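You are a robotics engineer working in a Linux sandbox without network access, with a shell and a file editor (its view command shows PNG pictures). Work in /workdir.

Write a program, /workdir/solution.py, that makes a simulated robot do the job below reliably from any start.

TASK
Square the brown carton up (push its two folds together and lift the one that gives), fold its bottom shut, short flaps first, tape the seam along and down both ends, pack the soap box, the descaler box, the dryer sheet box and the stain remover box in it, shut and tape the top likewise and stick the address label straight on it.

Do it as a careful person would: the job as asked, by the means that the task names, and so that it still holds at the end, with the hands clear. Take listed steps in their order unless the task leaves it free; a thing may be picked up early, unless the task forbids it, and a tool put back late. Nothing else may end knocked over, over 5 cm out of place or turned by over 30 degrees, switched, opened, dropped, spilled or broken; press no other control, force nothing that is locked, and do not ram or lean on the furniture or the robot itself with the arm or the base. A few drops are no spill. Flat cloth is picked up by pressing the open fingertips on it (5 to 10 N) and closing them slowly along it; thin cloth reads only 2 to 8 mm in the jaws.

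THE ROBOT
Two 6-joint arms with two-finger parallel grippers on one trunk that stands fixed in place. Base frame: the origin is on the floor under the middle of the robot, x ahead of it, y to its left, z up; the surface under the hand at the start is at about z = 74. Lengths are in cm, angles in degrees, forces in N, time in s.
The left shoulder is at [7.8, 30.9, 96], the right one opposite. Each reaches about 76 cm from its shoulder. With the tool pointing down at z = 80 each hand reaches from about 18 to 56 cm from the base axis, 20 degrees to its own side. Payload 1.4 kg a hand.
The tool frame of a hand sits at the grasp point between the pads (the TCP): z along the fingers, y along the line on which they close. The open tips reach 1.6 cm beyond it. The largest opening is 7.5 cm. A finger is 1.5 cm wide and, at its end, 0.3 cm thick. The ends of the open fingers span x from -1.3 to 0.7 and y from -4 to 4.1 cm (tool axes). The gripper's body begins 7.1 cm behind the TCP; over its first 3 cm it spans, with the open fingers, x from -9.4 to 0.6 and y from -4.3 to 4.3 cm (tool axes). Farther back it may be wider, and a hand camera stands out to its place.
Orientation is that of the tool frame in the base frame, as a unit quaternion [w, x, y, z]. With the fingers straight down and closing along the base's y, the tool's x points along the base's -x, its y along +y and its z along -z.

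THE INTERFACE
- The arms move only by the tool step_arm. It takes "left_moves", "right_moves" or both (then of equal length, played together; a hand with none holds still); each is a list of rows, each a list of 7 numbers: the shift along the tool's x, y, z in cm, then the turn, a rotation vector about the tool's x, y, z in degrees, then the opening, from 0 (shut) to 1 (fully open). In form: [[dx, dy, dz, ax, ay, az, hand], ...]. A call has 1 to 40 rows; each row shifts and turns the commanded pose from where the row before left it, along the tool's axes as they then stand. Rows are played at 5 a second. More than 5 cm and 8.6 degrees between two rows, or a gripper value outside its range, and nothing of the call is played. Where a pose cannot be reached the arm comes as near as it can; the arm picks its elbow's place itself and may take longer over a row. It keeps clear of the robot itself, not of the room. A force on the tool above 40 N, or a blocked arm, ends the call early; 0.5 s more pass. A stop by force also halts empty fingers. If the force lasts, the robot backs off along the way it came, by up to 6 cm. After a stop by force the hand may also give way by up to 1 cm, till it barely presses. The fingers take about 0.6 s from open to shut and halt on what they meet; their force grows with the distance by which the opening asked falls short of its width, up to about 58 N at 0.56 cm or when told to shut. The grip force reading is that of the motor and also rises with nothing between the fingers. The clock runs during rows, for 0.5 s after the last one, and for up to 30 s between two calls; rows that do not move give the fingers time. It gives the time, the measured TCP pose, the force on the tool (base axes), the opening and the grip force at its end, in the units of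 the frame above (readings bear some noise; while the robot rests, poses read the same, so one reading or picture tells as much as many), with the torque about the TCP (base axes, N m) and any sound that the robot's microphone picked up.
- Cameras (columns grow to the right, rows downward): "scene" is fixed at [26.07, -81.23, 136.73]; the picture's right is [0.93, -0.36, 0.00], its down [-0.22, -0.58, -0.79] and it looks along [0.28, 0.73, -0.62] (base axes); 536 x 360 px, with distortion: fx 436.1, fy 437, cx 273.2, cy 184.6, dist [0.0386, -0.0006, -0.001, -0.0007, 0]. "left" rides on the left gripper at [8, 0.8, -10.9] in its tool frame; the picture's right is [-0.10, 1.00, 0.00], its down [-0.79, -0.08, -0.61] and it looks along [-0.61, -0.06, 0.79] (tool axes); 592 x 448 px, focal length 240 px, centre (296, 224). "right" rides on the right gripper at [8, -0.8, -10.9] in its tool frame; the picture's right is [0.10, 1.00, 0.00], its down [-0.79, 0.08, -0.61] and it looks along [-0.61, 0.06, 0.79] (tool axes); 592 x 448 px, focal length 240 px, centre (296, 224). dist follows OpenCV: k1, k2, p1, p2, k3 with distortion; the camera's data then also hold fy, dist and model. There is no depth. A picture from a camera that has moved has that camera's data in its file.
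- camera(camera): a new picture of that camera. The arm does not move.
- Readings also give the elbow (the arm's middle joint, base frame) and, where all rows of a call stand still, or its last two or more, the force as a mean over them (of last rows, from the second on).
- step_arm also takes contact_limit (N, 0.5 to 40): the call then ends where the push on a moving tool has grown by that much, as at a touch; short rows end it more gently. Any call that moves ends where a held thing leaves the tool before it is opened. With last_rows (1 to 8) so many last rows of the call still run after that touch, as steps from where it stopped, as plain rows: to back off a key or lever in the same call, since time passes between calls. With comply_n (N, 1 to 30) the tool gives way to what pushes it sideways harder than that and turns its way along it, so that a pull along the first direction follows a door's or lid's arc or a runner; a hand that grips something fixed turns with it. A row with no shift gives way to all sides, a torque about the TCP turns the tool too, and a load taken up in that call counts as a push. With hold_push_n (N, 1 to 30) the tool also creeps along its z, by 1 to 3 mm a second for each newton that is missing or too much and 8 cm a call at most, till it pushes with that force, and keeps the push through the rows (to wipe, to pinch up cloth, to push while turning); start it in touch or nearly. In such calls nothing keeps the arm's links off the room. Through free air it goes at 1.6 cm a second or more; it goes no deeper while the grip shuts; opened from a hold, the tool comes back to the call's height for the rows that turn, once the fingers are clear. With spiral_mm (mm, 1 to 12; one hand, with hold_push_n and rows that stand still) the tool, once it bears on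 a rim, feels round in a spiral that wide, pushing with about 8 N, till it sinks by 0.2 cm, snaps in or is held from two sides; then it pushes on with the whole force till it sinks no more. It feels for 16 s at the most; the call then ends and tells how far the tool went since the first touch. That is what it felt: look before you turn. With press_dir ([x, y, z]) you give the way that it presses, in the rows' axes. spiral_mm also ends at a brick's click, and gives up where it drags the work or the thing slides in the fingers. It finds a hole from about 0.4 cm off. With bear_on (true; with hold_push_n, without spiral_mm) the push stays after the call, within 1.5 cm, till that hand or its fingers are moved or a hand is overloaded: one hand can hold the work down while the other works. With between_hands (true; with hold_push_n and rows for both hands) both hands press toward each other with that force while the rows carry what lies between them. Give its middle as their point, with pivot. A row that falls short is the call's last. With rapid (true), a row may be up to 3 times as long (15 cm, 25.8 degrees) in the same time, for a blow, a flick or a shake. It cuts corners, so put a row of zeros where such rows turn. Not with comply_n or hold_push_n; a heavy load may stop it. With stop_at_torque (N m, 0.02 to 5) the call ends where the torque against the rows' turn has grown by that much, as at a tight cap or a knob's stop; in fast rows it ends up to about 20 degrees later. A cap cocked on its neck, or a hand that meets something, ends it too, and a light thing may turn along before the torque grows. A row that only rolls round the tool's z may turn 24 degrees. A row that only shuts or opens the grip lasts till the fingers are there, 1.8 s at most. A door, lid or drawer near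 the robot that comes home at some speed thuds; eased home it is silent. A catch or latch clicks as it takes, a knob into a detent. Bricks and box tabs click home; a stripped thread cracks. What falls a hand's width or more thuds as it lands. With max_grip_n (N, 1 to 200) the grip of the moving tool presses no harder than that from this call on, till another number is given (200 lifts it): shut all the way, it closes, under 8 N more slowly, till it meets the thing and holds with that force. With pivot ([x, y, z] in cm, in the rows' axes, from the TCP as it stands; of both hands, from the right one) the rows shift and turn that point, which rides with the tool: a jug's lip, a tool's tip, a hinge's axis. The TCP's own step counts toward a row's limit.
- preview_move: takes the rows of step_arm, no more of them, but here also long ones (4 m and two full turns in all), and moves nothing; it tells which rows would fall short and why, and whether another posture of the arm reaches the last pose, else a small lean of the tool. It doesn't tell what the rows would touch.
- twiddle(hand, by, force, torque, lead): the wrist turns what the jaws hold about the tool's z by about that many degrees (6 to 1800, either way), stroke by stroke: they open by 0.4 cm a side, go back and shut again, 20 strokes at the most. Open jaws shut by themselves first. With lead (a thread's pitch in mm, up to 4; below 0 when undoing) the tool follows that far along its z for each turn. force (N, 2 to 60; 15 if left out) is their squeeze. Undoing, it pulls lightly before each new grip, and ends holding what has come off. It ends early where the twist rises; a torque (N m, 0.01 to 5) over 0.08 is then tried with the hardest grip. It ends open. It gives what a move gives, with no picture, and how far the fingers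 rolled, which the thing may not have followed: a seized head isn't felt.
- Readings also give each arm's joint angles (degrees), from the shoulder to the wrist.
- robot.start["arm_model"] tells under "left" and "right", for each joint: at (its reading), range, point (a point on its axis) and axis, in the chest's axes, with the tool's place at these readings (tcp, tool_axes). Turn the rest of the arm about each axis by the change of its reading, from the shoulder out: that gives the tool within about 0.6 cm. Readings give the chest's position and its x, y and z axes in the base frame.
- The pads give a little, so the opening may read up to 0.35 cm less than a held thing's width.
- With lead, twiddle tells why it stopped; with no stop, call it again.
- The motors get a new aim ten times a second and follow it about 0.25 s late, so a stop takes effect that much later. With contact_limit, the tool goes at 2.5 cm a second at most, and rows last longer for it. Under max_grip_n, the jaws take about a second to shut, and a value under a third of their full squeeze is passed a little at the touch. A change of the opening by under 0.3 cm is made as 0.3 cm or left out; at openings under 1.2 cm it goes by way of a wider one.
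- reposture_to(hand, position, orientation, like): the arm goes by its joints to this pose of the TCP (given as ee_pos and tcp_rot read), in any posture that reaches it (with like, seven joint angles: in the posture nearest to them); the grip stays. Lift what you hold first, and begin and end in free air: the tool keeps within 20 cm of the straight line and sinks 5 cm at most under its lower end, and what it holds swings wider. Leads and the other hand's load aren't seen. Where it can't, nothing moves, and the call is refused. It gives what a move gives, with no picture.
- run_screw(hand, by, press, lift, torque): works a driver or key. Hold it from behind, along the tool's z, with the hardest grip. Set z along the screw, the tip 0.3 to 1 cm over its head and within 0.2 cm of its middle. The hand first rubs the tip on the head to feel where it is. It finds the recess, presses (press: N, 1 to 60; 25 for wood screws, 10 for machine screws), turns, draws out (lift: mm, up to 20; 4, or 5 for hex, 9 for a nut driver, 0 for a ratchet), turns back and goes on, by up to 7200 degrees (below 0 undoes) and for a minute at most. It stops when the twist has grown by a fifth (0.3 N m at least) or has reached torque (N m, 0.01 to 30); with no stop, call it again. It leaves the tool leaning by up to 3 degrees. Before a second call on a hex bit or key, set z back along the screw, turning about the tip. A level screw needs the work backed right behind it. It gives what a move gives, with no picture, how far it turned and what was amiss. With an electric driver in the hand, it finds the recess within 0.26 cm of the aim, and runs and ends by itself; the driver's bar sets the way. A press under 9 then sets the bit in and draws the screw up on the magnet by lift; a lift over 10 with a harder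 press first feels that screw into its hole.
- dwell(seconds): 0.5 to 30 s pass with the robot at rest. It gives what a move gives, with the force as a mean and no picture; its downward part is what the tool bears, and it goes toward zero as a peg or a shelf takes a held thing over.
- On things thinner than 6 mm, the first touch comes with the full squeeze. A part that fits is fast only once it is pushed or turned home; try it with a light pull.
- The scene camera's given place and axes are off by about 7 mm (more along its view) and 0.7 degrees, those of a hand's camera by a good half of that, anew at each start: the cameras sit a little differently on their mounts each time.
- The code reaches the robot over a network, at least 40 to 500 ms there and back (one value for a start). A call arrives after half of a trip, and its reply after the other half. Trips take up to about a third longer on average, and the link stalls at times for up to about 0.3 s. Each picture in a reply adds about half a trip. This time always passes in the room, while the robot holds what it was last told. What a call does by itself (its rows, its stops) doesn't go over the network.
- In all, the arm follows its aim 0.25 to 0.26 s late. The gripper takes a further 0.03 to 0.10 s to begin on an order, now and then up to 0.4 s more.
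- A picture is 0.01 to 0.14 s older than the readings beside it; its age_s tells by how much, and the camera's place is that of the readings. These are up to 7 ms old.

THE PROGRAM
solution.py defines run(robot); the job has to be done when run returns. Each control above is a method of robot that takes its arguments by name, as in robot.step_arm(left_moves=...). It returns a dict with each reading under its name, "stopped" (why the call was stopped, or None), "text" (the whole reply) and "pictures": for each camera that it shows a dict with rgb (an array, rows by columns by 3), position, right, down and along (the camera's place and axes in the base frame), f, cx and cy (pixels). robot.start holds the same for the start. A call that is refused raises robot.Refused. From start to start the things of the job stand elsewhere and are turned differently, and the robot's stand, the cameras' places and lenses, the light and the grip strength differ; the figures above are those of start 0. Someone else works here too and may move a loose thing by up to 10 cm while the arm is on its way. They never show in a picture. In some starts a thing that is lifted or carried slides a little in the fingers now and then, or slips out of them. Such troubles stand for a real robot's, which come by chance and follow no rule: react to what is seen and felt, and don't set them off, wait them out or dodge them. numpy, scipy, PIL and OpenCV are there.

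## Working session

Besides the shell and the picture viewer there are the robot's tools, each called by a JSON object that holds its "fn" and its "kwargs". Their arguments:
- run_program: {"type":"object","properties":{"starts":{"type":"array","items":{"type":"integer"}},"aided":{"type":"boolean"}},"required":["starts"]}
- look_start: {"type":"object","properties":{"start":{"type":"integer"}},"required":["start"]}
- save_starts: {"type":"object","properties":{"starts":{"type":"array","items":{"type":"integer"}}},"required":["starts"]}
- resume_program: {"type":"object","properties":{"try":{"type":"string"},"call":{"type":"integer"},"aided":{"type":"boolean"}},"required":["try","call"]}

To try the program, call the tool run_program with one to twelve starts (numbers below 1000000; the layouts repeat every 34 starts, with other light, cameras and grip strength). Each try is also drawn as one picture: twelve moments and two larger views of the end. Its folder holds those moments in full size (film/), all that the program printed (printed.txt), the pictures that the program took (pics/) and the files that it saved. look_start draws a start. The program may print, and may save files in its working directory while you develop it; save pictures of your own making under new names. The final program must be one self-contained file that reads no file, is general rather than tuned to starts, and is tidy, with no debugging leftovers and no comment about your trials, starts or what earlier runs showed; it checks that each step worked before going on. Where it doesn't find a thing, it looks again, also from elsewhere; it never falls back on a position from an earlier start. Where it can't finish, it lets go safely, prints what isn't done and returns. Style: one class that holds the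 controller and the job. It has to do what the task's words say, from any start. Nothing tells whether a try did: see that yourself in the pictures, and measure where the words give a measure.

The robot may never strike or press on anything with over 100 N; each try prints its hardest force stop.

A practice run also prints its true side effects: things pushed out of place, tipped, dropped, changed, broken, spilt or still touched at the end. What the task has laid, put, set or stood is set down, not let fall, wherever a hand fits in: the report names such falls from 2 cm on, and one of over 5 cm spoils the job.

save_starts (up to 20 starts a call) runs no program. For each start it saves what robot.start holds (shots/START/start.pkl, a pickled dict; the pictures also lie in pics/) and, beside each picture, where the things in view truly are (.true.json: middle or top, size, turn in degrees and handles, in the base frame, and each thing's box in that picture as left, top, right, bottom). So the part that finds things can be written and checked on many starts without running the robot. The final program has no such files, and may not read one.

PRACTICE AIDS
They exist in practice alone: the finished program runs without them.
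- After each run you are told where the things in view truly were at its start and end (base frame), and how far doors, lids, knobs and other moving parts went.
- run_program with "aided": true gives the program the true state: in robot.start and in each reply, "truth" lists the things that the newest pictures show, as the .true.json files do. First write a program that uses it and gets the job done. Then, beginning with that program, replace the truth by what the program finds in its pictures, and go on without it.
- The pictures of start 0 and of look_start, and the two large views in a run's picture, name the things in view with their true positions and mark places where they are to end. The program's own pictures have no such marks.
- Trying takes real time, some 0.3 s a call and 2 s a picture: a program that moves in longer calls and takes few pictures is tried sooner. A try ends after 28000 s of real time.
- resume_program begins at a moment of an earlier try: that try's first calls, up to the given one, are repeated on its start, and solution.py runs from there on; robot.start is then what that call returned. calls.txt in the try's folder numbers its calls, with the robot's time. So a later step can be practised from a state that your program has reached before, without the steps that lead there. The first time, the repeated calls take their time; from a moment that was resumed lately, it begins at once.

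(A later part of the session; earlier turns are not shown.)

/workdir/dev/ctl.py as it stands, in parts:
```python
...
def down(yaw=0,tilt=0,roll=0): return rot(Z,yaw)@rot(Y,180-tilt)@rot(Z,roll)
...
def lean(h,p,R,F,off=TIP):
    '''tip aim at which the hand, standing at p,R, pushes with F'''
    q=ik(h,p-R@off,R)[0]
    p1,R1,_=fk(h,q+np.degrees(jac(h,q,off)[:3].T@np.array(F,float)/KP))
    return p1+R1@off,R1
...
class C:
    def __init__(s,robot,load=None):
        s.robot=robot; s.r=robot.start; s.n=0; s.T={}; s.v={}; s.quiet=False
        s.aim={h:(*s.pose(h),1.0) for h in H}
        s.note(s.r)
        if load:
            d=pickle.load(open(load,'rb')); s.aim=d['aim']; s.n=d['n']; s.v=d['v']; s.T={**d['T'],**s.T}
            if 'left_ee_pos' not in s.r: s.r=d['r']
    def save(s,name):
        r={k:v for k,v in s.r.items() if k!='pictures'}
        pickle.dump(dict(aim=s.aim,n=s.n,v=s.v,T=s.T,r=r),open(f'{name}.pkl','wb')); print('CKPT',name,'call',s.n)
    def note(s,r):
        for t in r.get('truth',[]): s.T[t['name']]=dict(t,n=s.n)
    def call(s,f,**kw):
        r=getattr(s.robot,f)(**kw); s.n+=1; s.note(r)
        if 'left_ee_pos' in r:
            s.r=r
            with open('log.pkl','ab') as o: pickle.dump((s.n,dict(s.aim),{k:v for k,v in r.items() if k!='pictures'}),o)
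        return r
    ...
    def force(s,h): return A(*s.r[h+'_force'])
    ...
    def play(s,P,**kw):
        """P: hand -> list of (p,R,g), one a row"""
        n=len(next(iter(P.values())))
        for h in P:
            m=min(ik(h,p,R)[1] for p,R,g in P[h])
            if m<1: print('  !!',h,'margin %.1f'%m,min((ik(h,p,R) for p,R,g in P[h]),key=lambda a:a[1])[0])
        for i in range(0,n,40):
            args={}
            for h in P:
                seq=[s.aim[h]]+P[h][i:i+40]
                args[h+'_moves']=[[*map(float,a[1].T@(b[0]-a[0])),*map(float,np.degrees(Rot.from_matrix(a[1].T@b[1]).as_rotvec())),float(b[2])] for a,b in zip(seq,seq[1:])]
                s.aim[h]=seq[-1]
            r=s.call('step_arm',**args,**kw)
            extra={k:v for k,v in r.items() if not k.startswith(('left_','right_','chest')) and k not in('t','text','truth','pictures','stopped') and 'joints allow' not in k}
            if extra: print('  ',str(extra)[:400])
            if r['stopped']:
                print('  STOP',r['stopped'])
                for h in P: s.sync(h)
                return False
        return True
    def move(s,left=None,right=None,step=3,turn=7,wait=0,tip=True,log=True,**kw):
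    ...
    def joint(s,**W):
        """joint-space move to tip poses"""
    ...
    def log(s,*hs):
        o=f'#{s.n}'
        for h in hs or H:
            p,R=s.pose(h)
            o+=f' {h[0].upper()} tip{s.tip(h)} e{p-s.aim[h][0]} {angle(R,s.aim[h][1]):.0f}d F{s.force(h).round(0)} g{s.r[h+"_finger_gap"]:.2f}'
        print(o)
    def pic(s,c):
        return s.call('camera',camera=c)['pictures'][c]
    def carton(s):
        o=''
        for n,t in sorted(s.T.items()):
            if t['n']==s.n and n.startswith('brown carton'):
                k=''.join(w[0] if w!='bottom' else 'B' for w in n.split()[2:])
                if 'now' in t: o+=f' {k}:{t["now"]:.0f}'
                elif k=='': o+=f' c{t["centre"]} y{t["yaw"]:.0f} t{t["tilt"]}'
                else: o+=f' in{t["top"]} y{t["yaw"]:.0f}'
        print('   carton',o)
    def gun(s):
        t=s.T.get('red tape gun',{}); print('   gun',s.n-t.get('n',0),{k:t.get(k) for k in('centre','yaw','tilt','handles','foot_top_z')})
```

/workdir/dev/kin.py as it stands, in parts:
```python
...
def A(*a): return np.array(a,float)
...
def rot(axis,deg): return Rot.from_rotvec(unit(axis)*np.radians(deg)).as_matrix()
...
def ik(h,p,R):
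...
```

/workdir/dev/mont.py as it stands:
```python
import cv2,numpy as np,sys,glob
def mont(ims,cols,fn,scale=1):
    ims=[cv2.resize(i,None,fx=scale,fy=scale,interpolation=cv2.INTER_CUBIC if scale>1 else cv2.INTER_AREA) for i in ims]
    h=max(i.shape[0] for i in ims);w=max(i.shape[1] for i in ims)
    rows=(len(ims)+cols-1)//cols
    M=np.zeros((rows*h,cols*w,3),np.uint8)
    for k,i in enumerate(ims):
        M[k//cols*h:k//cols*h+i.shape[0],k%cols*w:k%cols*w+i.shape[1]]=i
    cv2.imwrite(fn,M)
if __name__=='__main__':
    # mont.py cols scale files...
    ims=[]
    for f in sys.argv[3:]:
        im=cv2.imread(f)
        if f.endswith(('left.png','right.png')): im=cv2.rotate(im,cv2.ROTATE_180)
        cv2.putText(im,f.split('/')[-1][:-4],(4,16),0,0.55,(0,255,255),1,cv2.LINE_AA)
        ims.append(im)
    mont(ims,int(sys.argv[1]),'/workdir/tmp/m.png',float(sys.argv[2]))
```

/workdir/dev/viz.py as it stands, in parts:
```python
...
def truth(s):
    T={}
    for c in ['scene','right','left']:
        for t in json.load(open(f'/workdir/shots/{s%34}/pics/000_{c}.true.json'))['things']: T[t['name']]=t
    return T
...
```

```bash
cd /workdir; cat > solution.py <<'E'
import sys; sys.path.insert(0,'/workdir/dev')
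from ctl import *
def run(robot):
    c=C(robot,'/workdir/runs/010_start3/b.pkl')
    t=c.T['brown carton']; F=rot(Z,t['yaw']+90); o=A(*t['centre'][:2],74)
    P=lambda x,y,z:o+F@A(x,y,z)
    RL=F@rot(X,-35)@down(0,10); RR=F@rot(X,25)@down()
    pl=P(0,10.9,0.7)
    arc=lambda a,r=15.1:P(0,-10.5-r*np.cos(np.radians(a)),0.1+r*np.sin(np.radians(a)))
    c.move(left=lean('left',pl,RL,F@A(0,-6,-2)),right=lean('right',arc(18),RR,F@A(0,8,0)),wait=2); c.carton()
    c.move(left=lean('left',pl,RL,F@A(0,-2,-2)),right=lean('right',arc(30),RR,F@A(0,3,0)),wait=2,step=1); c.carton()
    for a in (45,60,75,90):
        c.move(left=(pl,RL),right=(arc(a,14.7),RR),step=1,wait=2); c.carton()
    c.pic('scene');c.pic('left');c.pic('right')
    c.move(right=(arc(90,14.7)+F@A(0,-7,0),RR),step=1,wait=2); c.carton()
    c.call('dwell',seconds=10); c.carton()
    for b in (100,110):
        c.move(right=[(arc(a,13.5),RR) for a in range(70,b+1,10)],step=1,wait=2); c.carton()
        c.move(right=[(arc(a,13.5),RR) for a in range(b,60,-10)],step=1,wait=2); c.carton()
    c.move(left=(P(0,15,20),RL),right=(P(0,-22,20),RR)); c.pic('scene'); c.carton()
    c.save('c')
E
```

```text
(no output)
```

{"fn": "resume_program", "kwargs": {"try": "010_start3", "call": 28, "aided": true}}

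```text
start 3: the program ran to its end; ended at 86 s after 17 calls; force stops 0; side effects: none; picture: runs/011_start3/film.png
truly, at the start (base frame, cm): brown carton middle [42.4, -1.5, 74.2], turned -90.0 degrees; soap box middle [29.6, 16.2, 75.6], turned 169.0 degrees; brown carton inside top [37.9, -1.5, 81.8], turned -90.0 degrees; descaler box middle [44.7, 35.2, 76.1], turned 68.0 degrees; dryer sheet box middle [46.5, 22.9, 75.8], turned 116.0 degrees; stain remover box middle [57.9, 13.4, 75.8], turned -13.0 degrees; address label middle [56.9, 25.5, 81.5], turned -90.0 degrees; brown carton back bottom flap middle [33.5, -16.5, 75.1], turned to 0.0 degrees (shut 90.0, open 0.0); brown carton front bottom flap middle [33.5, -1.5, 74.2], turned to 0.0 degrees (shut 90.0, open 0.0); brown carton left bottom flap middle [33.9, 1.5, 74.8], turned to 0.0 degrees (shut 90.0, open 0.0); brown carton right bottom flap middle [33.9, -19.5, 74.4], turned to -0.0 degrees (shut 90.0, open 0.0); brown carton back wall middle [42.4, -16.5, 75.1], turned to 178.0 degrees (shut 90.0, open 0.0); brown carton left wall middle [42.4, 1.5, 74.8], turned to 2.0 degrees (shut 90.0, open 0.0); brown carton right wall middle [42.4, -19.5, 74.4], turned to 2.0 degrees (shut 90.0, open 0.0); brown carton back top flap middle [51.3, -16.5, 75.1], turned to 0.0 degrees (shut 90.0, open 0.0); brown carton front top flap middle [51.3, -1.5, 74.2], turned to 0.0 degrees (shut 90.0, open 0.0)
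truly, at the end (base frame, cm): brown carton middle [42.4, -0.4, 74.2], turned -91.0 degrees; soap box middle [29.6, 16.2, 75.6], turned 169.0 degrees; brown carton inside top [37.9, -0.3, 81.8], turned -91.0 degrees; descaler box middle [44.7, 35.2, 76.1], turned 68.0 degrees; dryer sheet box middle [46.5, 22.9, 75.8], turned 116.0 degrees; stain remover box middle [57.9, 13.4, 75.8], turned -13.0 degrees; address label middle [56.9, 25.5, 81.5], turned -90.0 degrees; brown carton back wall middle [42.1, -13.5, 81.8], turned to 151.2 degrees (shut 90.0, open 0.0); brown carton right wall middle [42.0, -17.6, 77.8], turned to 28.8 degrees (shut 90.0, open 0.0); brown carton back bottom flap middle [33.2, -13.3, 81.8], turned to 0.0 degrees (shut 90.0, open 0.0); brown carton back top flap middle [50.9, -13.7, 81.8], turned to 0.0 degrees (shut 90.0, open 0.0); brown carton left wall middle [42.5, 3.6, 78.2], turned to 28.8 degrees (shut 90.0, open 0.0); brown carton right bottom flap middle [33.5, -17.3, 77.8], turned to -0.0 degrees (shut 90.0, open 0.0); brown carton right top flap middle [50.5, -17.7, 77.8], turned to -0.0 degrees (shut 90.0, open 0.0); brown carton left bottom flap middle [34.0, 3.8, 78.2], turned to 0.0 degrees (shut 90.0, open 0.0); brown carton left top flap middle [51.0, 3.4, 78.2], turned to 0.0 degrees (shut 90.0, open 0.0)
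truly, parts that move: brown carton back bottom flap turns from 90 (shut) to 0 (open) degrees: 0 at the start, 0 to 0 on the way, 0 at the end; brown carton front bottom flap turns from 90 (shut) to 0 (open) degrees: 0 at the start, 0 to 0.3 on the way, 0.3 at the end; brown carton left bottom flap turns from 90 (shut) to 0 (open) degrees: 0 at the start, 0 to 0 on the way, 0 at the end; brown carton right bottom flap turns from 90 (shut) to 0 (open) degrees: -0 at the start, -0 to -0 on the way, -0 at the end; brown carton back wall turns from 90 (shut) to 0 (open) degrees: 178 at the start, 97.3 to 178 on the way, 151.2 at the end; brown carton left wall turns from 90 (shut) to 0 (open) degrees: 2 at the start, 2 to 82.7 on the way, 28.8 at the end; brown carton right wall turns from 90 (shut) to 0 (open) degrees: 2 at the start, 2 to 82.7 on the way, 28.8 at the end; brown carton back top flap turns from 90 (shut) to 0 (open) degrees: 0 at the start, 0 to 0 on the way, 0 at the end
f:-0 rw:10
#30 L tip[42.5 10.  74.8] e[0.5 0.4 0.4] 1d F[-1.  2.  3.] g0.00 R tip[ 41.8 -25.1  81.2] e[ 0.1 -1.8 -0.8] 4d F[-0. -3.  0.] g0.00
   carton  c[42.4, -0.4, 75.7] y-91 t8 bBf:0 bw:174 fBf:0 in[37.9, 0.8, 83.3] y-91 lBf:0 ltf:0 lw:6 rBf:-0 rtf:-0 rw:6
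#31 L tip[42.6 10.2 74.8] e[0.1 0.3 0.1] 0d F[0. 1. 2.] g0.00 R tip[ 42.  -24.3  83.7] e[ 0.1 -2.3 -0.7] 4d F[ 0. -5.  1.] g0.00
   carton  c[42.5, 0.0, 76.4] y-91 t13 bBf:0 bw:174 fBf:0 in[38.0, 1.7, 83.9] y-91 lBf:0 ltf:0 lw:6 rBf:-0 rtf:-0 rw:6
#32 L tip[42.6 10.2 74.8] e[0.1 0.3 0.1] 0d F[-0.  2.  2.] g0.00 R tip[ 42.2 -23.1  86.2] e[ 0.2 -4.  -0.5] 8d F[ -1. -11.   2.] g0.00
   carton  c[42.5, 0.1, 76.7] y-91 t14 bBf:0 bw:167 fBf:0 in[38.1, 2.0, 84.1] y-91 lBf:0 ltf:0 lw:13 rBf:-0 rtf:-0 rw:13
#33 L tip[42.6 10.3 74.8] e[0.1 0.4 0.1] 0d F[-2.  2.  4.] g0.00 R tip[ 42.1 -17.1  87.8] e[ 0.1 -1.7 -0.4] 4d F[-3. -2.  2.] g0.00
   carton  c[42.5, -0.3, 74.2] y-91 t0 bBf:0 bw:115 fBf:0 in[38.0, -0.3, 81.9] y-91 lBf:0 ltf:0 lw:65 rBf:-0 rtf:-0 rw:65
#34 L tip[42.6 10.3 74.8] e[0.1 0.4 0.1] 0d F[0. 1. 2.] g0.00 R tip[ 42.2 -12.8  89.2] e[ 0.  -1.2  0.5] 2d F[-2. -2.  3.] g0.00
   carton  c[42.5, -0.4, 74.3] y-91 t1 bBf:0 bw:97 fBf:0 in[38.0, -0.4, 81.9] y-91 lBf:0 ltf:0 lw:83 rBf:-0 rtf:-0 rw:83
#38 R tip[ 42.3 -18.7  88.6] e[ 0.3 -0.2 -0.2] 1d F[ 1. -0.  0.] g0.00
   carton  c[42.4, -0.4, 74.2] y-91 t0 bBf:0 btf:0 bw:151 fBf:0 lBf:0 ltf:0 lw:29 rBf:-0 rtf:-0 rw:29
   carton  c[42.4, -0.4, 74.2] y-91 t0 bBf:0 btf:0 bw:151 fBf:0 lBf:0 ltf:0 lw:29 rBf:-0 rtf:-0 rw:29
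#40 R tip[42.  -9.3 87.6] e[-0.1 -0.2  0.2] 0d F[-1. -1. -1.] g0.00
   carton  c[42.4, -0.4, 74.2] y-91 t0 bBf:0 btf:0 bw:151 fBf:0 lBf:0 ltf:0 lw:29 rBf:-0 rtf:-0 rw:29
#41 R tip[ 42.1 -16.   86.5] e[ 0.1  0.1 -0.2] 0d F[ 0. -0. -0.] g0.00
   carton  c[42.4, -0.4, 74.2] y-91 t0 bBf:0 btf:0 bw:151 fBf:0 lBf:0 ltf:0 lw:29 rBf:-0 rtf:-0 rw:29
#42 R tip[42. -7. 87.] e[-0.2 -0.1  0.2] 0d F[ 0. -1.  0.] g0.00
   carton  c[42.4, -0.4, 74.2] y-91 t0 bBf:0 btf:0 bw:151 fBf:0 lBf:0 ltf:0 lw:29 rBf:-0 rtf:-0 rw:29
#43 R tip[ 42.  -16.1  86.4] e[ 0.  -0.  -0.3] 0d F[ 1.  0. -0.] g0.00
   carton  c[42.4, -0.4, 74.2] y-91 t0 bBf:0 btf:0 bw:151 fBf:0 lBf:0 ltf:0 lw:29 rBf:-0 rtf:-0 rw:29
#44 L tip[42.6 14.2 93.4] e[ 0.   0.2 -0.6] 1d F[-1.  1. -1.] g0.00 R tip[ 41.9 -23.1  93.5] e[-0.  -0.1 -0.5] 1d F[-1.  1. -1.] g0.00
   carton  c[42.4, -0.4, 74.2] y-91 t0 bBf:0 btf:0 bw:151 in[37.9, -0.3, 81.8] y-91 lBf:0 ltf:0 lw:29 rBf:-0 rtf:-0 rw:29
CKPT c call 45
```

```bash
cd /workdir; cat > solution.py <<'E'
import sys; sys.path.insert(0,'/workdir/dev')
from ctl import *
def run(robot):
    c=C(robot,'/workdir/runs/011_start3/c.pkl')
    t=c.T['brown carton']; F=rot(Z,t['yaw']+90); o=A(*t['centre'][:2],74)
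    P=lambda x,y,z:o+F@A(x,y,z)
    RL=F@rot(X,-40)@down(0,10); RR=F@rot(X,30)@down()
    pl=P(0,10.6,0.6)
    arc=lambda a,r=15.1:P(0,-10.5-r*np.cos(np.radians(a)),0.1+r*np.sin(np.radians(a)))
    c.move(left=[(P(0,13,4),RL),(P(0,13,0.6),RL),(pl,RL)],right=[(arc(29,19),RR),(arc(29,17),RR),(arc(29,14.5),RR)])
    c.move(right=[(arc(a,14.0),RR) for a in range(30,121,10)],step=1,wait=2); c.carton()
    c.pic('scene'); c.save('d')
    c.move(right=[(arc(a,14.5),RR) for a in range(120,50,-10)],step=1,wait=2); c.carton()
    c.move(right=[(arc(a,14.0),RR) for a in range(60,121,10)],step=1,wait=2); c.carton()
    c.move(left=[(P(0,18,6),RL),(P(0,26,20),RL)]); c.carton()
    for b in (135,150,165):
        c.move(right=[(arc(a,14.0),RR) for a in range(120,b+1,5)],step=1,wait=2); c.carton()
        c.pic('scene')
        c.move(right=[(arc(a,14.5),RR) for a in range(b,60,-10)],step=1,wait=2); c.carton()
        c.save('e%d'%b)
        c.move(right=[(arc(a,14.3),RR) for a in range(70,121,10)],step=1,wait=2); c.carton()
E
```

```text
(no output)
```

{"fn": "resume_program", "kwargs": {"try": "011_start3", "call": 45, "aided": true}}

```text
start 3: the program ran to its end; ended at 150 s after 18 calls; force stops 0; side effects: none; picture: runs/012_start3/film.png
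truly, at the start (base frame, cm): brown carton middle [42.4, -1.5, 74.2], turned -90.0 degrees; soap box middle [29.6, 16.2, 75.6], turned 169.0 degrees; brown carton inside top [37.9, -1.5, 81.8], turned -90.0 degrees; descaler box middle [44.7, 35.2, 76.1], turned 68.0 degrees; dryer sheet box middle [46.5, 22.9, 75.8], turned 116.0 degrees; stain remover box middle [57.9, 13.4, 75.8], turned -13.0 degrees; address label middle [56.9, 25.5, 81.5], turned -90.0 degrees; brown carton back bottom flap middle [33.5, -16.5, 75.1], turned to 0.0 degrees (shut 90.0, open 0.0); brown carton front bottom flap middle [33.5, -1.5, 74.2], turned to 0.0 degrees (shut 90.0, open 0.0); brown carton left bottom flap middle [33.9, 1.5, 74.8], turned to 0.0 degrees (shut 90.0, open 0.0); brown carton right bottom flap middle [33.9, -19.5, 74.4], turned to -0.0 degrees (shut 90.0, open 0.0); brown carton back wall middle [42.4, -16.5, 75.1], turned to 178.0 degrees (shut 90.0, open 0.0); brown carton left wall middle [42.4, 1.5, 74.8], turned to 2.0 degrees (shut 90.0, open 0.0); brown carton right wall middle [42.4, -19.5, 74.4], turned to 2.0 degrees (shut 90.0, open 0.0); brown carton back top flap middle [51.3, -16.5, 75.1], turned to 0.0 degrees (shut 90.0, open 0.0); brown carton front top flap middle [51.3, -1.5, 74.2], turned to 0.0 degrees (shut 90.0, open 0.0)
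truly, at the end (base frame, cm): brown carton middle [40.1, 12.4, 74.2], turned -95.0 degrees; soap box middle [28.6, 26.5, 75.6], turned -175.0 degrees; brown carton inside top [35.6, 12.8, 81.8], turned -95.0 degrees; dryer sheet box middle [47.3, 27.5, 75.8], turned 102.0 degrees; stain remover box middle [58.5, 14.8, 75.8], turned -32.0 degrees; address label middle [56.9, 25.5, 81.5], turned -90.0 degrees; brown carton right wall middle [39.2, 0.9, 81.8], turned to 83.5 degrees (shut 90.0, open 0.0); brown carton right top flap middle [47.6, 0.3, 81.8], turned to 1.4 degrees (shut 90.0, open 0.0); brown carton left wall middle [40.9, 22.2, 81.8], turned to 83.5 degrees (shut 90.0, open 0.0); brown carton right bottom flap middle [30.7, 1.6, 81.8], turned to -0.0 degrees (shut 90.0, open 0.0); brown carton left top flap middle [49.3, 21.4, 81.8], turned to 1.5 degrees (shut 90.0, open 0.0); brown carton back wall middle [40.0, 10.7, 89.5], turned to 96.5 degrees (shut 90.0, open 0.0); brown carton left bottom flap middle [32.4, 22.8, 81.8], turned to 1.5 degrees (shut 90.0, open 0.0); brown carton back top flap middle [48.8, 10.0, 89.5], turned to -1.2 degrees (shut 90.0, open 0.0); brown carton back bottom flap middle [31.1, 11.5, 89.5], turned to -0.0 degrees (shut 90.0, open 0.0); label feeder middle [59.5, 25.5, 77.7], turned -90.0 degrees
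truly, parts that move: brown carton back bottom flap turns from 90 (shut) to 0 (open) degrees: 0 at the start, 0 to 0 on the way, -0 at the end; brown carton front bottom flap turns from 90 (shut) to 0 (open) degrees: 0 at the start, 0 to 0.3 on the way, 0.3 at the end; brown carton left bottom flap turns from 90 (shut) to 0 (open) degrees: 0 at the start, 0 to 1.9 on the way, 1.5 at the end; brown carton right bottom flap turns from 90 (shut) to 0 (open) degrees: -0 at the start, -0 to -0 on the way, -0 at the end; brown carton back wall turns from 90 (shut) to 0 (open) degrees: 178 at the start, 46.7 to 178 on the way, 96.5 at the end; brown carton left wall turns from 90 (shut) to 0 (open) degrees: 2 at the start, 2 to 133.3 on the way, 83.5 at the end; brown carton right wall turns from 90 (shut) to 0 (open) degrees: 2 at the start, 2 to 133.3 on the way, 83.5 at the end; brown carton back top flap turns from 90 (shut) to 0 (open) degrees: 0 at the start, -1.3 to 0 on the way, -1.2 at the end
.8, 75.2] y-94 t6 bBf:0 btf:0 bw:49 fBf:0 in[37.1, -3.2, 82.8] y-94 lBf:0 ltf:2 lw:131 rBf:-0 rtf:-0 rw:131
CKPT d call 48
#49 R tip[ 41.9 -18.1  86.7] e[-0.2  0.   0.1] 0d F[0. 0. 1.] g0.00
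   carton  c[41.7, -2.6, 74.2] y-94 t0 bBf:0 btf:0 bw:107 fBf:0 in[37.2, -2.3, 81.8] y-94 lBf:0 ltf:1 lw:73 rBf:-0 rtf:-0 rw:73
#50 R tip[42.1 -5.6 85.9] e[-0.2 -1.6 -0.2] 3d F[-2. -4.  2.] g0.00
   carton  c[41.5, -2.5, 74.9] y-94 t4 bBf:0 btf:0 bw:53 ftf:0 in[36.9, -2.7, 82.6] y-94 lBf:0 ltf:2 lw:127 rBf:-0 rtf:-0 rw:127
#51 L tip[42.9 25.7 93.4] e[ 0.1  0.1 -0.6] 1d F[-1. -0. -1.] g0.00
   carton  c[41.3, -0.4, 74.2] y-92 t0 bBf:0 btf:0 bw:61 fBf:0 ftf:0 in[36.8, -0.2, 81.8] y-92 lBf:0 lw:119 rBf:-0 rtf:-0 rw:119
#52 R tip[42.5 -1.4 84.5] e[ 0.1 -0.4  0.5] 1d F[-1. -1.  1.] g0.00
   carton  c[41.5, 0.3, 74.4] y-92 t1 bBf:0 btf:0 bw:47 fBf:0 ftf:0 in[37.1, 0.3, 82.0] y-92 lBf:2 lw:133 rBf:-0 rtf:-0 rw:133
#54 R tip[ 42.2 -16.8  87.4] e[0.1 0.2 0.1] 1d F[ 0.  0. -1.] g0.00
   carton  c[41.4, 1.3, 74.2] y-92 t0 bBf:0 btf:0 bw:98 in[37.0, 1.4, 81.8] y-92 lBf:1 ltf:1 lw:82 rBf:-0 rtf:-0 rw:82
CKPT e135 call 54
#55 R tip[42.2 -3.9 86.5] e[-0.1 -0.2  0.1] 1d F[-1. -1.  1.] g0.00
   carton  c[41.6, 3.5, 74.2] y-90 t0 bBf:0 btf:0 bw:75 fBf:0 ftf:0 in[37.1, 3.5, 81.8] y-90 ltf:1 lw:105 rBf:-0 rtf:-0 rw:105
#56 R tip[42.5  0.9 82.4] e[ 0.1 -0.3  1.3] 0d F[-1. -1.  4.] g0.00
   carton  c[42.3, 4.5, 74.4] y-86 t1 bBf:-0 btf:-1 bw:47 fBf:0 ftf:0 in[37.9, 4.0, 82.1] y-86 ltf:4 lw:133 rBf:-0 rtf:-0 rw:133
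#58 R tip[ 42.  -15.6  87.4] e[-0.1  0.2 -0.3] 1d F[ 2.  1. -0.] g0.00
   carton  c[42.1, 5.5, 74.2] y-86 t0 bBf:-0 btf:-1 bw:94 in[37.6, 5.2, 81.8] y-86 lBf:1 ltf:1 lw:86 rBf:-0 rtf:-0 rw:86
CKPT e150 call 58
#59 R tip[42.2 -4.  86.6] e[-0.1 -0.2  0.1] 0d F[-1. -0.  1.] g0.00
   carton  c[42.1, 6.3, 74.2] y-86 t0 bBf:-0 btf:-1 bw:87 fBf:0 in[37.6, 6.0, 81.8] y-86 lBf:1 ltf:1 lw:93 rBf:-0 rtf:-0 rw:93
#60 R tip[42.3  1.5 77.8] e[-0.1 -1.1  0.1] 2d F[-2. -3.  1.] g0.00
   carton  c[40.0, 12.3, 74.2] y-95 t0 btf:-1 bw:90 fBf:0 ftf:0 in[35.6, 12.7, 81.8] y-95 lBf:2 ltf:5 lw:90 rBf:-0 rtf:0 rw:90
#62 R tip[ 42.3 -17.   87.3] e[0.2 0.  0. ] 1d F[1. 1. 0.] g0.00
   carton  c[40.1, 12.4, 74.2] y-95 t0 bBf:-0 btf:-1 bw:96 in[35.6, 12.8, 81.8] y-95 lBf:2 ltf:2 lw:84 rBf:-0 rtf:1 rw:84
CKPT e165 call 62
#63 R tip[42.2 -3.8 86.7] e[-0.1 -0.1  0.2] 0d F[-2.  0. -0.] g0.00
   carton  c[40.1, 12.4, 74.2] y-95 t0 bBf:-0 btf:-1 bw:96 in[35.6, 12.8, 81.8] y-95 lBf:2 ltf:2 lw:84 rBf:-0 rtf:1 rw:84
```

```bash
cd /workdir
cat > solution.py <<'E'
import sys; sys.path.insert(0,'/workdir/dev')
from ctl import *
def run(robot):
    c=C(robot)
    t=c.T['red tape gun']; F=rot(Z,t['yaw']); o=A(*t['handles'][0]); print(t)
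    P=lambda x,y,z:o+F@A(x,y,z)
    c.joint(right=(P(8,2,12),F@down(0,0),1)); c.pic('right')
    c.move(right=(P(15,2,9),F@down(0,15),1)); c.pic('right')
    c.move(right=(P(0,0,8),F@down(0,0),1)); c.pic('right')
    c.move(right=(P(1,0,-2.2),F@down(0,0),1),step=1.5); c.pic('right'); c.gun()
    c.move(right=(None,None,0),wait=4); c.gun()
    c.save('a')
    c.move(right=(P(1,0,3),),step=1,wait=3); c.gun()
    c.move(right=(P(1,0,12),),step=1.5,wait=3); c.gun()
    R=down(60)
    c.move(right=((36,-20,88),R),step=2,turn=4,wait=3); c.gun()
    head=A(36,-20,90)+rot(Z,60)@A(22,2,0)
    for d,az,el in ((8,-60,10),(8,-20,10),(6,-50,50),(6,-90,30),(6,-20,70)):
        R=down(az,90-el,0)
        p=head-R[:,2]*d-R[:,0]*2
        print(ik('left',p,R))
        c.joint(left=(p,R,1)); c.pic('left'); c.gun()
    c.pic('scene'); c.save('b')
E
```

```text
(no output)
```

{"fn": "run_program", "kwargs": {"starts": [18], "aided": true}}

```text
start 18: the program ran to its end; ended at 38 s after 23 calls; force stops 0; side effects: none; picture: runs/013_start18/film.png
truly, at the start (base frame, cm): brown carton middle [42.3, -4.7, 74.2], turned -80.0 degrees; soap box middle [47.8, 17.3, 75.6], turned 61.0 degrees; brown carton inside top [37.9, -5.5, 81.8], turned -80.0 degrees; descaler box middle [39.7, 28.0, 76.1], turned -88.0 degrees; dryer sheet box middle [64.6, 5.1, 75.8], turned -11.0 degrees; stain remover box middle [66.8, -7.3, 75.8], turned -59.0 degrees; address label middle [61.8, 23.3, 81.5], turned -114.0 degrees; pump housing middle [42.5, 51.0, 77.2], turned -90.0 degrees; pump gasket middle [49.9, 71.0, 81.3], turned -90.0 degrees; red tape gun middle [57.1, -47.3, 76.9], turned 15.0 degrees; scrap tray middle [54.4, 52.0, 75.2], turned -90.0 degrees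; brown carton right bottom flap middle [37.1, -23.9, 74.4], turned to -0.0 degrees (shut 90.0, open 0.0); brown carton back bottom flap middle [36.2, -21.0, 75.1], turned to 0.0 degrees (shut 90.0, open 0.0); brown carton right wall middle [45.5, -22.4, 74.4], turned to 2.0 degrees (shut 90.0, open 0.0); brown carton back wall middle [45.0, -19.4, 75.1], turned to 178.0 degrees (shut 90.0, open 0.0); brown carton back top flap middle [53.7, -17.8, 75.1], turned to 0.0 degrees (shut 90.0, open 0.0)
truly, at the end (base frame, cm): soap box middle [47.8, 17.3, 75.6], turned 61.0 degrees; brown carton inside top [37.9, -5.5, 81.8], turned -80.0 degrees; descaler box middle [39.7, 28.0, 76.1], turned -88.0 degrees; dryer sheet box middle [64.6, 5.1, 75.8], turned -11.0 degrees; stain remover box middle [66.8, -7.3, 75.8], turned -59.0 degrees; address label middle [61.8, 23.3, 81.5], turned -114.0 degrees; brown carton back bottom flap middle [36.2, -21.0, 75.1], turned to 0.0 degrees (shut 90.0, open 0.0); brown carton left wall middle [41.8, -1.7, 74.8], turned to 2.0 degrees (shut 90.0, open 0.0); brown carton left top flap middle [50.1, -0.2, 74.8], turned to 0.0 degrees (shut 90.0, open 0.0); brown carton front top flap middle [51.0, -3.1, 74.2], turned to 0.0 degrees (shut 90.0, open 0.0); brown carton front bottom flap middle [33.6, -6.3, 74.2], turned to 0.0 degrees (shut 90.0, open 0.0); brown carton left bottom flap middle [33.4, -3.2, 74.8], turned to 0.0 degrees (shut 90.0, open 0.0); brown carton back wall middle [45.0, -19.4, 75.1], turned to 178.0 degrees (shut 90.0, open 0.0); brown carton back top flap middle [53.7, -17.8, 75.1], turned to 0.0 degrees (shut 90.0, open 0.0); label feeder middle [64.1, 22.3, 77.7], turned -114.0 degrees; carton leaflet middle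 [83.8, -14.0, 87.3], turned -90.0 degrees
truly, parts that move: brown carton right bottom flap turns from 90 (shut) to 0 (open) degrees: -0 at the start, -0 to -0 on the way, -0 at the end; brown carton back bottom flap turns from 90 (shut) to 0 (open) degrees: 0 at the start, 0 to 0 on the way, 0 at the end; brown carton right wall turns from 90 (shut) to 0 (open) degrees: 2 at the start, 2 to 2 on the way, 2 at the end; brown carton back wall turns from 90 (shut) to 0 (open) degrees: 178 at the start, 178 to 178 on the way, 178 at the end; brown carton back top flap turns from 90 (shut) to 0 (open) degrees: 0 at the start, 0 to 0 on the way, 0 at the end; brown carton right top flap turns from 90 (shut) to 0 (open) degrees: -0 at the start, -0 to -0 on the way, -0 at the end; brown carton front bottom flap turns from 90 (shut) to 0 (open) degrees: 0 at the start, 0 to 0 on the way, 0 at the end; brown carton left bottom flap turns from 90 (shut) to 0 (open) degrees: 0 at the start, 0 to 0 on the way, 0 at the end
4.9 -53.   81. ] e[-14.2  -1.7   6.3] 12d F[ 0. -1.  0.] g0.00
   gun 0 {'centre': [57.1, -47.3, 76.9], 'yaw': 15.0, 'tilt': 0, 'handles': [[48.5, -51.4, 76.9]], 'foot_top_z': [74.0, 79.8]}
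CKPT a call 9
#10 R tip[ 35.8 -52.9  85.6] e[-13.3  -1.6   5.8] 13d F[ 0. -0. -1.] g0.00
   gun 0 {'centre': [57.1, -47.3, 76.9], 'yaw': 15.0, 'tilt': 0, 'handles': [[48.5, -51.4, 76.9]], 'foot_top_z': [74.0, 79.8]}
  !! right margin -17.4 [-22.9  69.5  13.8  96.8  -0.  -37.9]
   {'right hand out of reach, approached as far as the arm can': 'row 5 (row 5: joint 4 at its end (1 is at the shoulder); short by 0.9 cm and 0.0 degrees)'}
#11 R tip[ 37.  -52.5  92.3] e[-12.1  -1.3   3.5] 12d F[-1. -0. -2.] g0.00
   gun 0 {'centre': [57.1, -47.3, 76.9], 'yaw': 15.0, 'tilt': 0, 'handles': [[48.5, -51.4, 76.9]], 'foot_top_z': [74.0, 79.8]}
  !! right margin -3.8 [-21.2  63.7  24.6  91.8  -0.  -38.8]
#12 R tip[ 25.3 -20.8  92.3] e[-10.4  -0.7   4.3] 12d F[-1. -1. -0.] g0.00
   gun 1 {'centre': [57.1, -47.3, 76.9], 'yaw': 15.0, 'tilt': 0, 'handles': [[48.5, -51.4, 76.9]], 'foot_top_z': [74.0, 79.8]}
(array([-19.7,   9.9, 145.4, -52.3,  39.6,   8.4]), np.float64(29.55340861943654))
#13 L tip[41.8  6.7 93.2] e[ 0.2  0.1 -0.1] 0d F[-0.  0.  1.] g7.50
   gun 3 {'centre': [57.1, -47.3, 76.9], 'yaw': 15.0, 'tilt': 0, 'handles': [[48.5, -51.4, 76.9]], 'foot_top_z': [74.0, 79.8]}
(array([-51.5,   7.9, 148.6, -54.8, -31. ,  -6.1]), np.float64(26.423849082052442))
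#15 L tip[38.2  2.7 93.2] e[ 0.   0.  -0.2] 1d F[ 1.  1. -1.] g7.50
   gun 5 {'centre': [57.1, -47.3, 76.9], 'yaw': 15.0, 'tilt': 0, 'handles': [[48.5, -51.4, 76.9]], 'foot_top_z': [74.0, 79.8]}
(array([-34.3,  18.7,  93.8,  28.6,  10. ,  12.1]), np.float64(59.384306131060626))
#17 L tip[43.5  1.9 95.8] e[-0.2  0.  -0. ] 0d F[-3.  1. -2.] g7.50
   gun 7 {'centre': [57.1, -47.3, 76.9], 'yaw': 15.0, 'tilt': 0, 'handles': [[48.5, -51.4, 76.9]], 'foot_top_z': [74.0, 79.8]}
(array([-19. ,  25.9,  92.7,  31.9,  54.9,  55.4]), np.float64(33.05451106983638))
#19 L tip[45.1  4.2 94.7] e[-0.1 -0.  -0. ] 1d F[-4.  0. -1.] g7.50
   gun 9 {'centre': [57.1, -47.3, 76.9], 'yaw': 15.0, 'tilt': 0, 'handles': [[48.5, -51.4, 76.9]], 'foot_top_z': [74.0, 79.8]}
(array([-37.9,  45.4,  44.8,  70.7,  -6. , -16.9]), np.float64(17.331297945592368))
#21 L tip[45.   0.1 96.5] e[-0.1  0.   0.2] 0d F[-4.  4. -3.] g7.50
   gun 11 {'centre': [57.1, -47.3, 76.9], 'yaw': 15.0, 'tilt': 0, 'handles': [[48.5, -51.4, 76.9]], 'foot_top_z': [74.0, 79.8]}
CKPT b call 23
```

```bash
cd /workdir; python3 - <<'E'
s=open('dev/ctl.py').read()
s=s.replace("""            if r['stopped']:
                print('  STOP',r['stopped'])""","""            if r['stopped'] or any('out of reach' in k for k in r):
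                print('  STOP',r['stopped'])""")
s=s.replace("""        s.note(s.r)
        if load:""","""        s.note(s.r)
        if hasattr(robot,'mock'): robot.c=s; s.quiet=True
        if load:""")
s=s.replace("""            if 'left_ee_pos' not in s.r: s.r=d['r']""","""            if 'left_ee_pos' not in s.r or s.quiet: s.r=d['r']; s.T={**s.T,**d['T']} if s.quiet else s.T""")
s=s.replace("""    def save(s,name):
""","""    def save(s,name):
        if s.quiet: return
""")
s=s.replace("""            with open('log.pkl','ab')""","""            if not s.quiet:
              with open('log.pkl','ab')""")
s=s.replace("""        print(o)
    def pic""","""        if not s.quiet: print(o)
    def pic""").replace("        print('   carton',o)","        if not s.quiet: print('   carton',o)").replace("""t=s.T.get('red tape gun',{}); print(""","""t=s.T.get('red tape gun',{})
        if not s.quiet: print(""").replace("print('  !!',h,","print('  !!',s.n+1,h,")
open('dev/ctl.py','w').write(s)
E
cat > dev/dry.py <<'E'
import sys,pickle,importlib.util; sys.path.insert(0,'/workdir/dev')
from ctl import *
from viz import truth
class M:
    mock=True
    class Refused(Exception): pass
    def __init__(s,n):
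        s.start=pickle.load(open(f'/workdir/shots/{n%34}/start.pkl','rb')); s.start['truth']=list(truth(n).values())
    def state(s):
        r=dict(s.c.r); r['stopped']=None; r['truth']=[]
        r={k:v for k,v in r.items() if 'reach' not in k and 'stop' not in k}; r['stopped']=None
        for h in H:
            p,R,g=s.c.aim[h]; q=Rot.from_matrix(R).as_quat(); r[h+'_ee_pos']=list(p); r[h+'_tcp_rot']=[q[3],*q[:3]]
        return r
    def step_arm(s,**k): return s.state()
    def dwell(s,**k): return s.state()
    def camera(s,camera): return {'pictures':s.start['pictures']}
sp=importlib.util.spec_from_file_location('sol','/workdir/solution.py'); m=importlib.util.module_from_spec(sp); sp.loader.exec_module(m)
r=M(int(sys.argv[1])); m.run(r); print('dry calls',r.c.n)
E
cat > solution.py <<'E'
import sys; sys.path.insert(0,'/workdir/dev')
from ctl import *
def run(robot):
    c=C(robot)
    t=c.T['red tape gun']; F=rot(Z,t['yaw']); o=A(*t['handles'][0]); print(t)
    P=lambda x,y,z:o+F@A(x,y,z)
    c.joint(right=(P(6,2,14),F@down(0,20),1)); c.pic('right')
    c.move(right=(P(17,4,7),F@down(0,40),1)); c.pic('right')
    c.move(right=(P(-2,0,8),F@down(0,20),1)); c.pic('right')
    c.move(right=(P(1.5,0,-2.2),F@down(0,20),1),step=1.5); c.pic('right'); c.gun()
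    c.move(right=(None,None,0),wait=4); c.gun()
    c.save('a')
    c.move(right=(P(1.5,0,3),),step=1,wait=3); c.gun()
    c.move(right=(P(1.5,0,12),),step=1.5,wait=3); c.gun()
    R=down(60,20)
    c.move(right=((36,-20,88),R),step=2,turn=4,wait=3); c.gun()
    head=A(36,-20,90)+rot(Z,60)@A(22,2,0)
    for d,az,el in ((8,-60,10),(8,-20,10),(6,-50,50),(6,-90,30),(6,-20,70)):
        R=down(az,90-el,0)
        p=head-R[:,2]*d-R[:,0]*2
        c.joint(left=(p,R,1)); c.pic('left'); c.gun()
    c.pic('scene'); c.save('b')
E
python3 dev/dry.py 18
```

```text
{'name': 'red tape gun', 'centre': [57.1, -47.3, 76.9], 'size': [30.7, 12.5, 5.8], 'yaw': 15.0, 'tilt': 0, 'foot_top_z': [74.0, 79.8], 'handles': [[48.5, -51.4, 76.9]], 'n': 0}
   {'arm_model': {'left': {'at': [-40.08, 24.23, 0.0, 80.7, 74.52, 90.85, -39.87], 'range': [[-148.0, 173.0], [-88.0, 118.0], [0.0, 0.0], [2.0, 175.0], [-88.0, 88.0], [2.0, 178.0], [-118.0, 118.0]], 'point': [[6.0, 30.0, -4.09], [7.53, 31.29, 0.0], [7.53, 31.29, 0.0], [15.82, 38.26, 24.07], [35.12, 54.5, 23.56], [38.19, 57.09, 16.19], [35.16, 54.61, 12.63]], 'axis': [[0.0, 0.0, -1.0], [-0.6439, 0.765
   {'arm_model': {'left': {'at': [-40.08, 24.23, 0.0, 80.7, 74.52, 90.85, -39.87], 'range': [[-148.0, 173.0], [-88.0, 118.0], [0.0, 0.0], [2.0, 175.0], [-88.0, 88.0], [2.0, 178.0], [-118.0, 118.0]], 'point': [[6.0, 30.0, -4.09], [7.53, 31.29, 0.0], [7.53, 31.29, 0.0], [15.82, 38.26, 24.07], [35.12, 54.5, 23.56], [38.19, 57.09, 16.19], [35.16, 54.61, 12.63]], 'axis': [[0.0, 0.0, -1.0], [-0.6439, 0.765
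   {'arm_model': {'left': {'at': [-40.08, 24.23, 0.0, 80.7, 74.52, 90.85, -39.87], 'range': [[-148.0, 173.0], [-88.0, 118.0], [0.0, 0.0], [2.0, 175.0], [-88.0, 88.0], [2.0, 178.0], [-118.0, 118.0]], 'point': [[6.0, 30.0, -4.09], [7.53, 31.29, 0.0], [7.53, 31.29, 0.0], [15.82, 38.26, 24.07], [35.12, 54.5, 23.56], [38.19, 57.09, 16.19], [35.16, 54.61, 12.63]], 'axis': [[0.0, 0.0, -1.0], [-0.6439, 0.765
   {'arm_model': {'left': {'at': [-40.08, 24.23, 0.0, 80.7, 74.52, 90.85, -39.87], 'range': [[-148.0, 173.0], [-88.0, 118.0], [0.0, 0.0], [2.0, 175.0], [-88.0, 88.0], [2.0, 178.0], [-118.0, 118.0]], 'point': [[6.0, 30.0, -4.09], [7.53, 31.29, 0.0], [7.53, 31.29, 0.0], [15.82, 38.26, 24.07], [35.12, 54.5, 23.56], [38.19, 57.09, 16.19], [35.16, 54.61, 12.63]], 'axis': [[0.0, 0.0, -1.0], [-0.6439, 0.765
   {'arm_model': {'left': {'at': [-40.08, 24.23, 0.0, 80.7, 74.52, 90.85, -39.87], 'range': [[-148.0, 173.0], [-88.0, 118.0], [0.0, 0.0], [2.0, 175.0], [-88.0, 88.0], [2.0, 178.0], [-118.0, 118.0]], 'point': [[6.0, 30.0, -4.09], [7.53, 31.29, 0.0], [7.53, 31.29, 0.0], [15.82, 38.26, 24.07], [35.12, 54.5, 23.56], [38.19, 57.09, 16.19], [35.16, 54.61, 12.63]], 'axis': [[0.0, 0.0, -1.0], [-0.6439, 0.765
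   {'arm_model': {'left': {'at': [-40.08, 24.23, 0.0, 80.7, 74.52, 90.85, -39.87], 'range': [[-148.0, 173.0], [-88.0, 118.0], [0.0, 0.0], [2.0, 175.0], [-88.0, 88.0], [2.0, 178.0], [-118.0, 118.0]], 'point': [[6.0, 30.0, -4.09], [7.53, 31.29, 0.0], [7.53, 31.29, 0.0], [15.82, 38.26, 24.07], [35.12, 54.5, 23.56], [38.19, 57.09, 16.19], [35.16, 54.61, 12.63]], 'axis': [[0.0, 0.0, -1.0], [-0.6439, 0.765
   {'arm_model': {'left': {'at': [-40.08, 24.23, 0.0, 80.7, 74.52, 90.85, -39.87], 'range': [[-148.0, 173.0], [-88.0, 118.0], [0.0, 0.0], [2.0, 175.0], [-88.0, 88.0], [2.0, 178.0], [-118.0, 118.0]], 'point': [[6.0, 30.0, -4.09], [7.53, 31.29, 0.0], [7.53, 31.29, 0.0], [15.82, 38.26, 24.07], [35.12, 54.5, 23.56], [38.19, 57.09, 16.19], [35.16, 54.61, 12.63]], 'axis': [[0.0, 0.0, -1.0], [-0.6439, 0.765
   {'arm_model': {'left': {'at': [-40.08, 24.23, 0.0, 80.7, 74.52, 90.85, -39.87], 'range': [[-148.0, 173.0], [-88.0, 118.0], [0.0, 0.0], [2.0, 175.0], [-88.0, 88.0], [2.0, 178.0], [-118.0, 118.0]], 'point': [[6.0, 30.0, -4.09], [7.53, 31.29, 0.0], [7.53, 31.29, 0.0], [15.82, 38.26, 24.07], [35.12, 54.5, 23.56], [38.19, 57.09, 16.19], [35.16, 54.61, 12.63]], 'axis': [[0.0, 0.0, -1.0], [-0.6439, 0.765
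   {'arm_model': {'left': {'at': [-40.08, 24.23, 0.0, 80.7, 74.52, 90.85, -39.87], 'range': [[-148.0, 173.0], [-88.0, 118.0], [0.0, 0.0], [2.0, 175.0], [-88.0, 88.0], [2.0, 178.0], [-118.0, 118.0]], 'point': [[6.0, 30.0, -4.09], [7.53, 31.29, 0.0], [7.53, 31.29, 0.0], [15.82, 38.26, 24.07], [35.12, 54.5, 23.56], [38.19, 57.09, 16.19], [35.16, 54.61, 12.63]], 'axis': [[0.0, 0.0, -1.0], [-0.6439, 0.765
   {'arm_model': {'left': {'at': [-40.08, 24.23, 0.0, 80.7, 74.52, 90.85, -39.87], 'range': [[-148.0, 173.0], [-88.0, 118.0], [0.0, 0.0], [2.0, 175.0], [-88.0, 88.0], [2.0, 178.0], [-118.0, 118.0]], 'point': [[6.0, 30.0, -4.09], [7.53, 31.29, 0.0], [7.53, 31.29, 0.0], [15.82, 38.26, 24.07], [35.12, 54.5, 23.56], [38.19, 57.09, 16.19], [35.16, 54.61, 12.63]], 'axis': [[0.0, 0.0, -1.0], [-0.6439, 0.765
   {'arm_model': {'left': {'at': [-40.08, 24.23, 0.0, 80.7, 74.52, 90.85, -39.87], 'range': [[-148.0, 173.0], [-88.0, 118.0], [0.0, 0.0], [2.0, 175.0], [-88.0, 88.0], [2.0, 178.0], [-118.0, 118.0]], 'point': [[6.0, 30.0, -4.09], [7.53, 31.29, 0.0], [7.53, 31.29, 0.0], [15.82, 38.26, 24.07], [35.12, 54.5, 23.56], [38.19, 57.09, 16.19], [35.16, 54.61, 12.63]], 'axis': [[0.0, 0.0, -1.0], [-0.6439, 0.765
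   {'arm_model': {'left': {'at': [-40.08, 24.23, 0.0, 80.7, 74.52, 90.85, -39.87], 'range': [[-148.0, 173.0], [-88.0, 118.0], [0.0, 0.0], [2.0, 175.0], [-88.0, 88.0], [2.0, 178.0], [-118.0, 118.0]], 'point': [[6.0, 30.0, -4.09], [7.53, 31.29, 0.0], [7.53, 31.29, 0.0], [15.82, 38.26, 24.07], [35.12, 54.5, 23.56], [38.19, 57.09, 16.19], [35.16, 54.61, 12.63]], 'axis': [[0.0, 0.0, -1.0], [-0.6439, 0.765
   {'arm_model': {'left': {'at': [-40.08, 24.23, 0.0, 80.7, 74.52, 90.85, -39.87], 'range': [[-148.0, 173.0], [-88.0, 118.0], [0.0, 0.0], [2.0, 175.0], [-88.0, 88.0], [2.0, 178.0], [-118.0, 118.0]], 'point': [[6.0, 30.0, -4.09], [7.53, 31.29, 0.0], [7.53, 31.29, 0.0], [15.82, 38.26, 24.07], [35.12, 54.5, 23.56], [38.19, 57.09, 16.19], [35.16, 54.61, 12.63]], 'axis': [[0.0, 0.0, -1.0], [-0.6439, 0.765
dry calls 23
```

```bash
cd /workdir; sed -i "s/k not in('t','text','truth','pictures','stopped')/k not in('t','text','truth','pictures','stopped','arm_model','stops so far')/; s/str(extra)\[:400\]/str(extra)[:250]/" dev/ctl.py; sed -i 's/; print(t)$//' solution.py; python3 dev/dry.py 18
```

```text
dry calls 23
```

{"fn": "run_program", "kwargs": {"starts": [18], "aided": true}}

```text
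start 18: the program ran to its end; ended at 40 s after 23 calls; force stops 0; side effects: parcel gun is still touched; picture: runs/014_start18/film.png
truly, at the start (base frame, cm): brown carton middle [42.3, -4.7, 74.2], turned -80.0 degrees; soap box middle [47.8, 17.3, 75.6], turned 61.0 degrees; brown carton inside top [37.9, -5.5, 81.8], turned -80.0 degrees; descaler box middle [39.7, 28.0, 76.1], turned -88.0 degrees; dryer sheet box middle [64.6, 5.1, 75.8], turned -11.0 degrees; stain remover box middle [66.8, -7.3, 75.8], turned -59.0 degrees; address label middle [61.8, 23.3, 81.5], turned -114.0 degrees; pump housing middle [42.5, 51.0, 77.2], turned -90.0 degrees; pump gasket middle [49.9, 71.0, 81.3], turned -90.0 degrees; red tape gun middle [57.1, -47.3, 76.9], turned 15.0 degrees; scrap tray middle [54.4, 52.0, 75.2], turned -90.0 degrees; brown carton right bottom flap middle [37.1, -23.9, 74.4], turned to -0.0 degrees (shut 90.0, open 0.0); brown carton back bottom flap middle [36.2, -21.0, 75.1], turned to 0.0 degrees (shut 90.0, open 0.0); brown carton right wall middle [45.5, -22.4, 74.4], turned to 2.0 degrees (shut 90.0, open 0.0); brown carton back wall middle [45.0, -19.4, 75.1], turned to 178.0 degrees (shut 90.0, open 0.0); brown carton back top flap middle [53.7, -17.8, 75.1], turned to 0.0 degrees (shut 90.0, open 0.0)
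truly, at the end (base frame, cm): soap box middle [47.8, 17.3, 75.6], turned 61.0 degrees; brown carton inside top [37.9, -5.5, 81.8], turned -80.0 degrees; descaler box middle [39.7, 28.0, 76.1], turned -88.0 degrees; dryer sheet box middle [64.6, 5.1, 75.8], turned -11.0 degrees; stain remover box middle [66.8, -7.3, 75.8], turned -59.0 degrees; address label middle [61.8, 23.3, 81.5], turned -114.0 degrees; red tape gun middle [37.2, -13.0, 88.2], turned 60.0 degrees; brown carton back bottom flap middle [36.2, -21.0, 75.1], turned to 0.0 degrees (shut 90.0, open 0.0); brown carton back wall middle [45.0, -19.4, 75.1], turned to 178.0 degrees (shut 90.0, open 0.0); brown carton front bottom flap middle [33.6, -6.3, 74.2], turned to 0.0 degrees (shut 90.0, open 0.0); brown carton left bottom flap middle [33.4, -3.2, 74.8], turned to 0.0 degrees (shut 90.0, open 0.0); brown carton left wall middle [41.8, -1.7, 74.8], turned to 2.0 degrees (shut 90.0, open 0.0); brown carton back top flap middle [53.7, -17.8, 75.1], turned to 0.0 degrees (shut 90.0, open 0.0); brown carton left top flap middle [50.1, -0.2, 74.8], turned to 0.0 degrees (shut 90.0, open 0.0); brown carton front top flap middle [51.0, -3.1, 74.2], turned to 0.0 degrees (shut 90.0, open 0.0); label feeder middle [64.1, 22.3, 77.7], turned -114.0 degrees
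truly, parts that move: brown carton right bottom flap turns from 90 (shut) to 0 (open) degrees: -0 at the start, -0 to -0 on the way, -0 at the end; brown carton back bottom flap turns from 90 (shut) to 0 (open) degrees: 0 at the start, 0 to 0 on the way, 0 at the end; brown carton right wall turns from 90 (shut) to 0 (open) degrees: 2 at the start, 2 to 2 on the way, 2 at the end; brown carton back wall turns from 90 (shut) to 0 (open) degrees: 178 at the start, 178 to 178 on the way, 178 at the end; brown carton back top flap turns from 90 (shut) to 0 (open) degrees: 0 at the start, 0 to 0 on the way, 0 at the end; brown carton right top flap turns from 90 (shut) to 0 (open) degrees: -0 at the start, -0 to -0 on the way, -0 at the end; brown carton front bottom flap turns from 90 (shut) to 0 (open) degrees: 0 at the start, 0 to 0 on the way, 0 at the end; brown carton left bottom flap turns from 90 (shut) to 0 (open) degrees: 0 at the start, 0 to 0 on the way, 0 at the end
```

```bash
cd /workdir; cut -c1-170 runs/014_start18/printed.txt | head -17; python3 dev/mont.py 3 0.9 $(ls runs/014_start18/pics/*.png | tail -n +4 | head -9)
```

```text
(no output)
```

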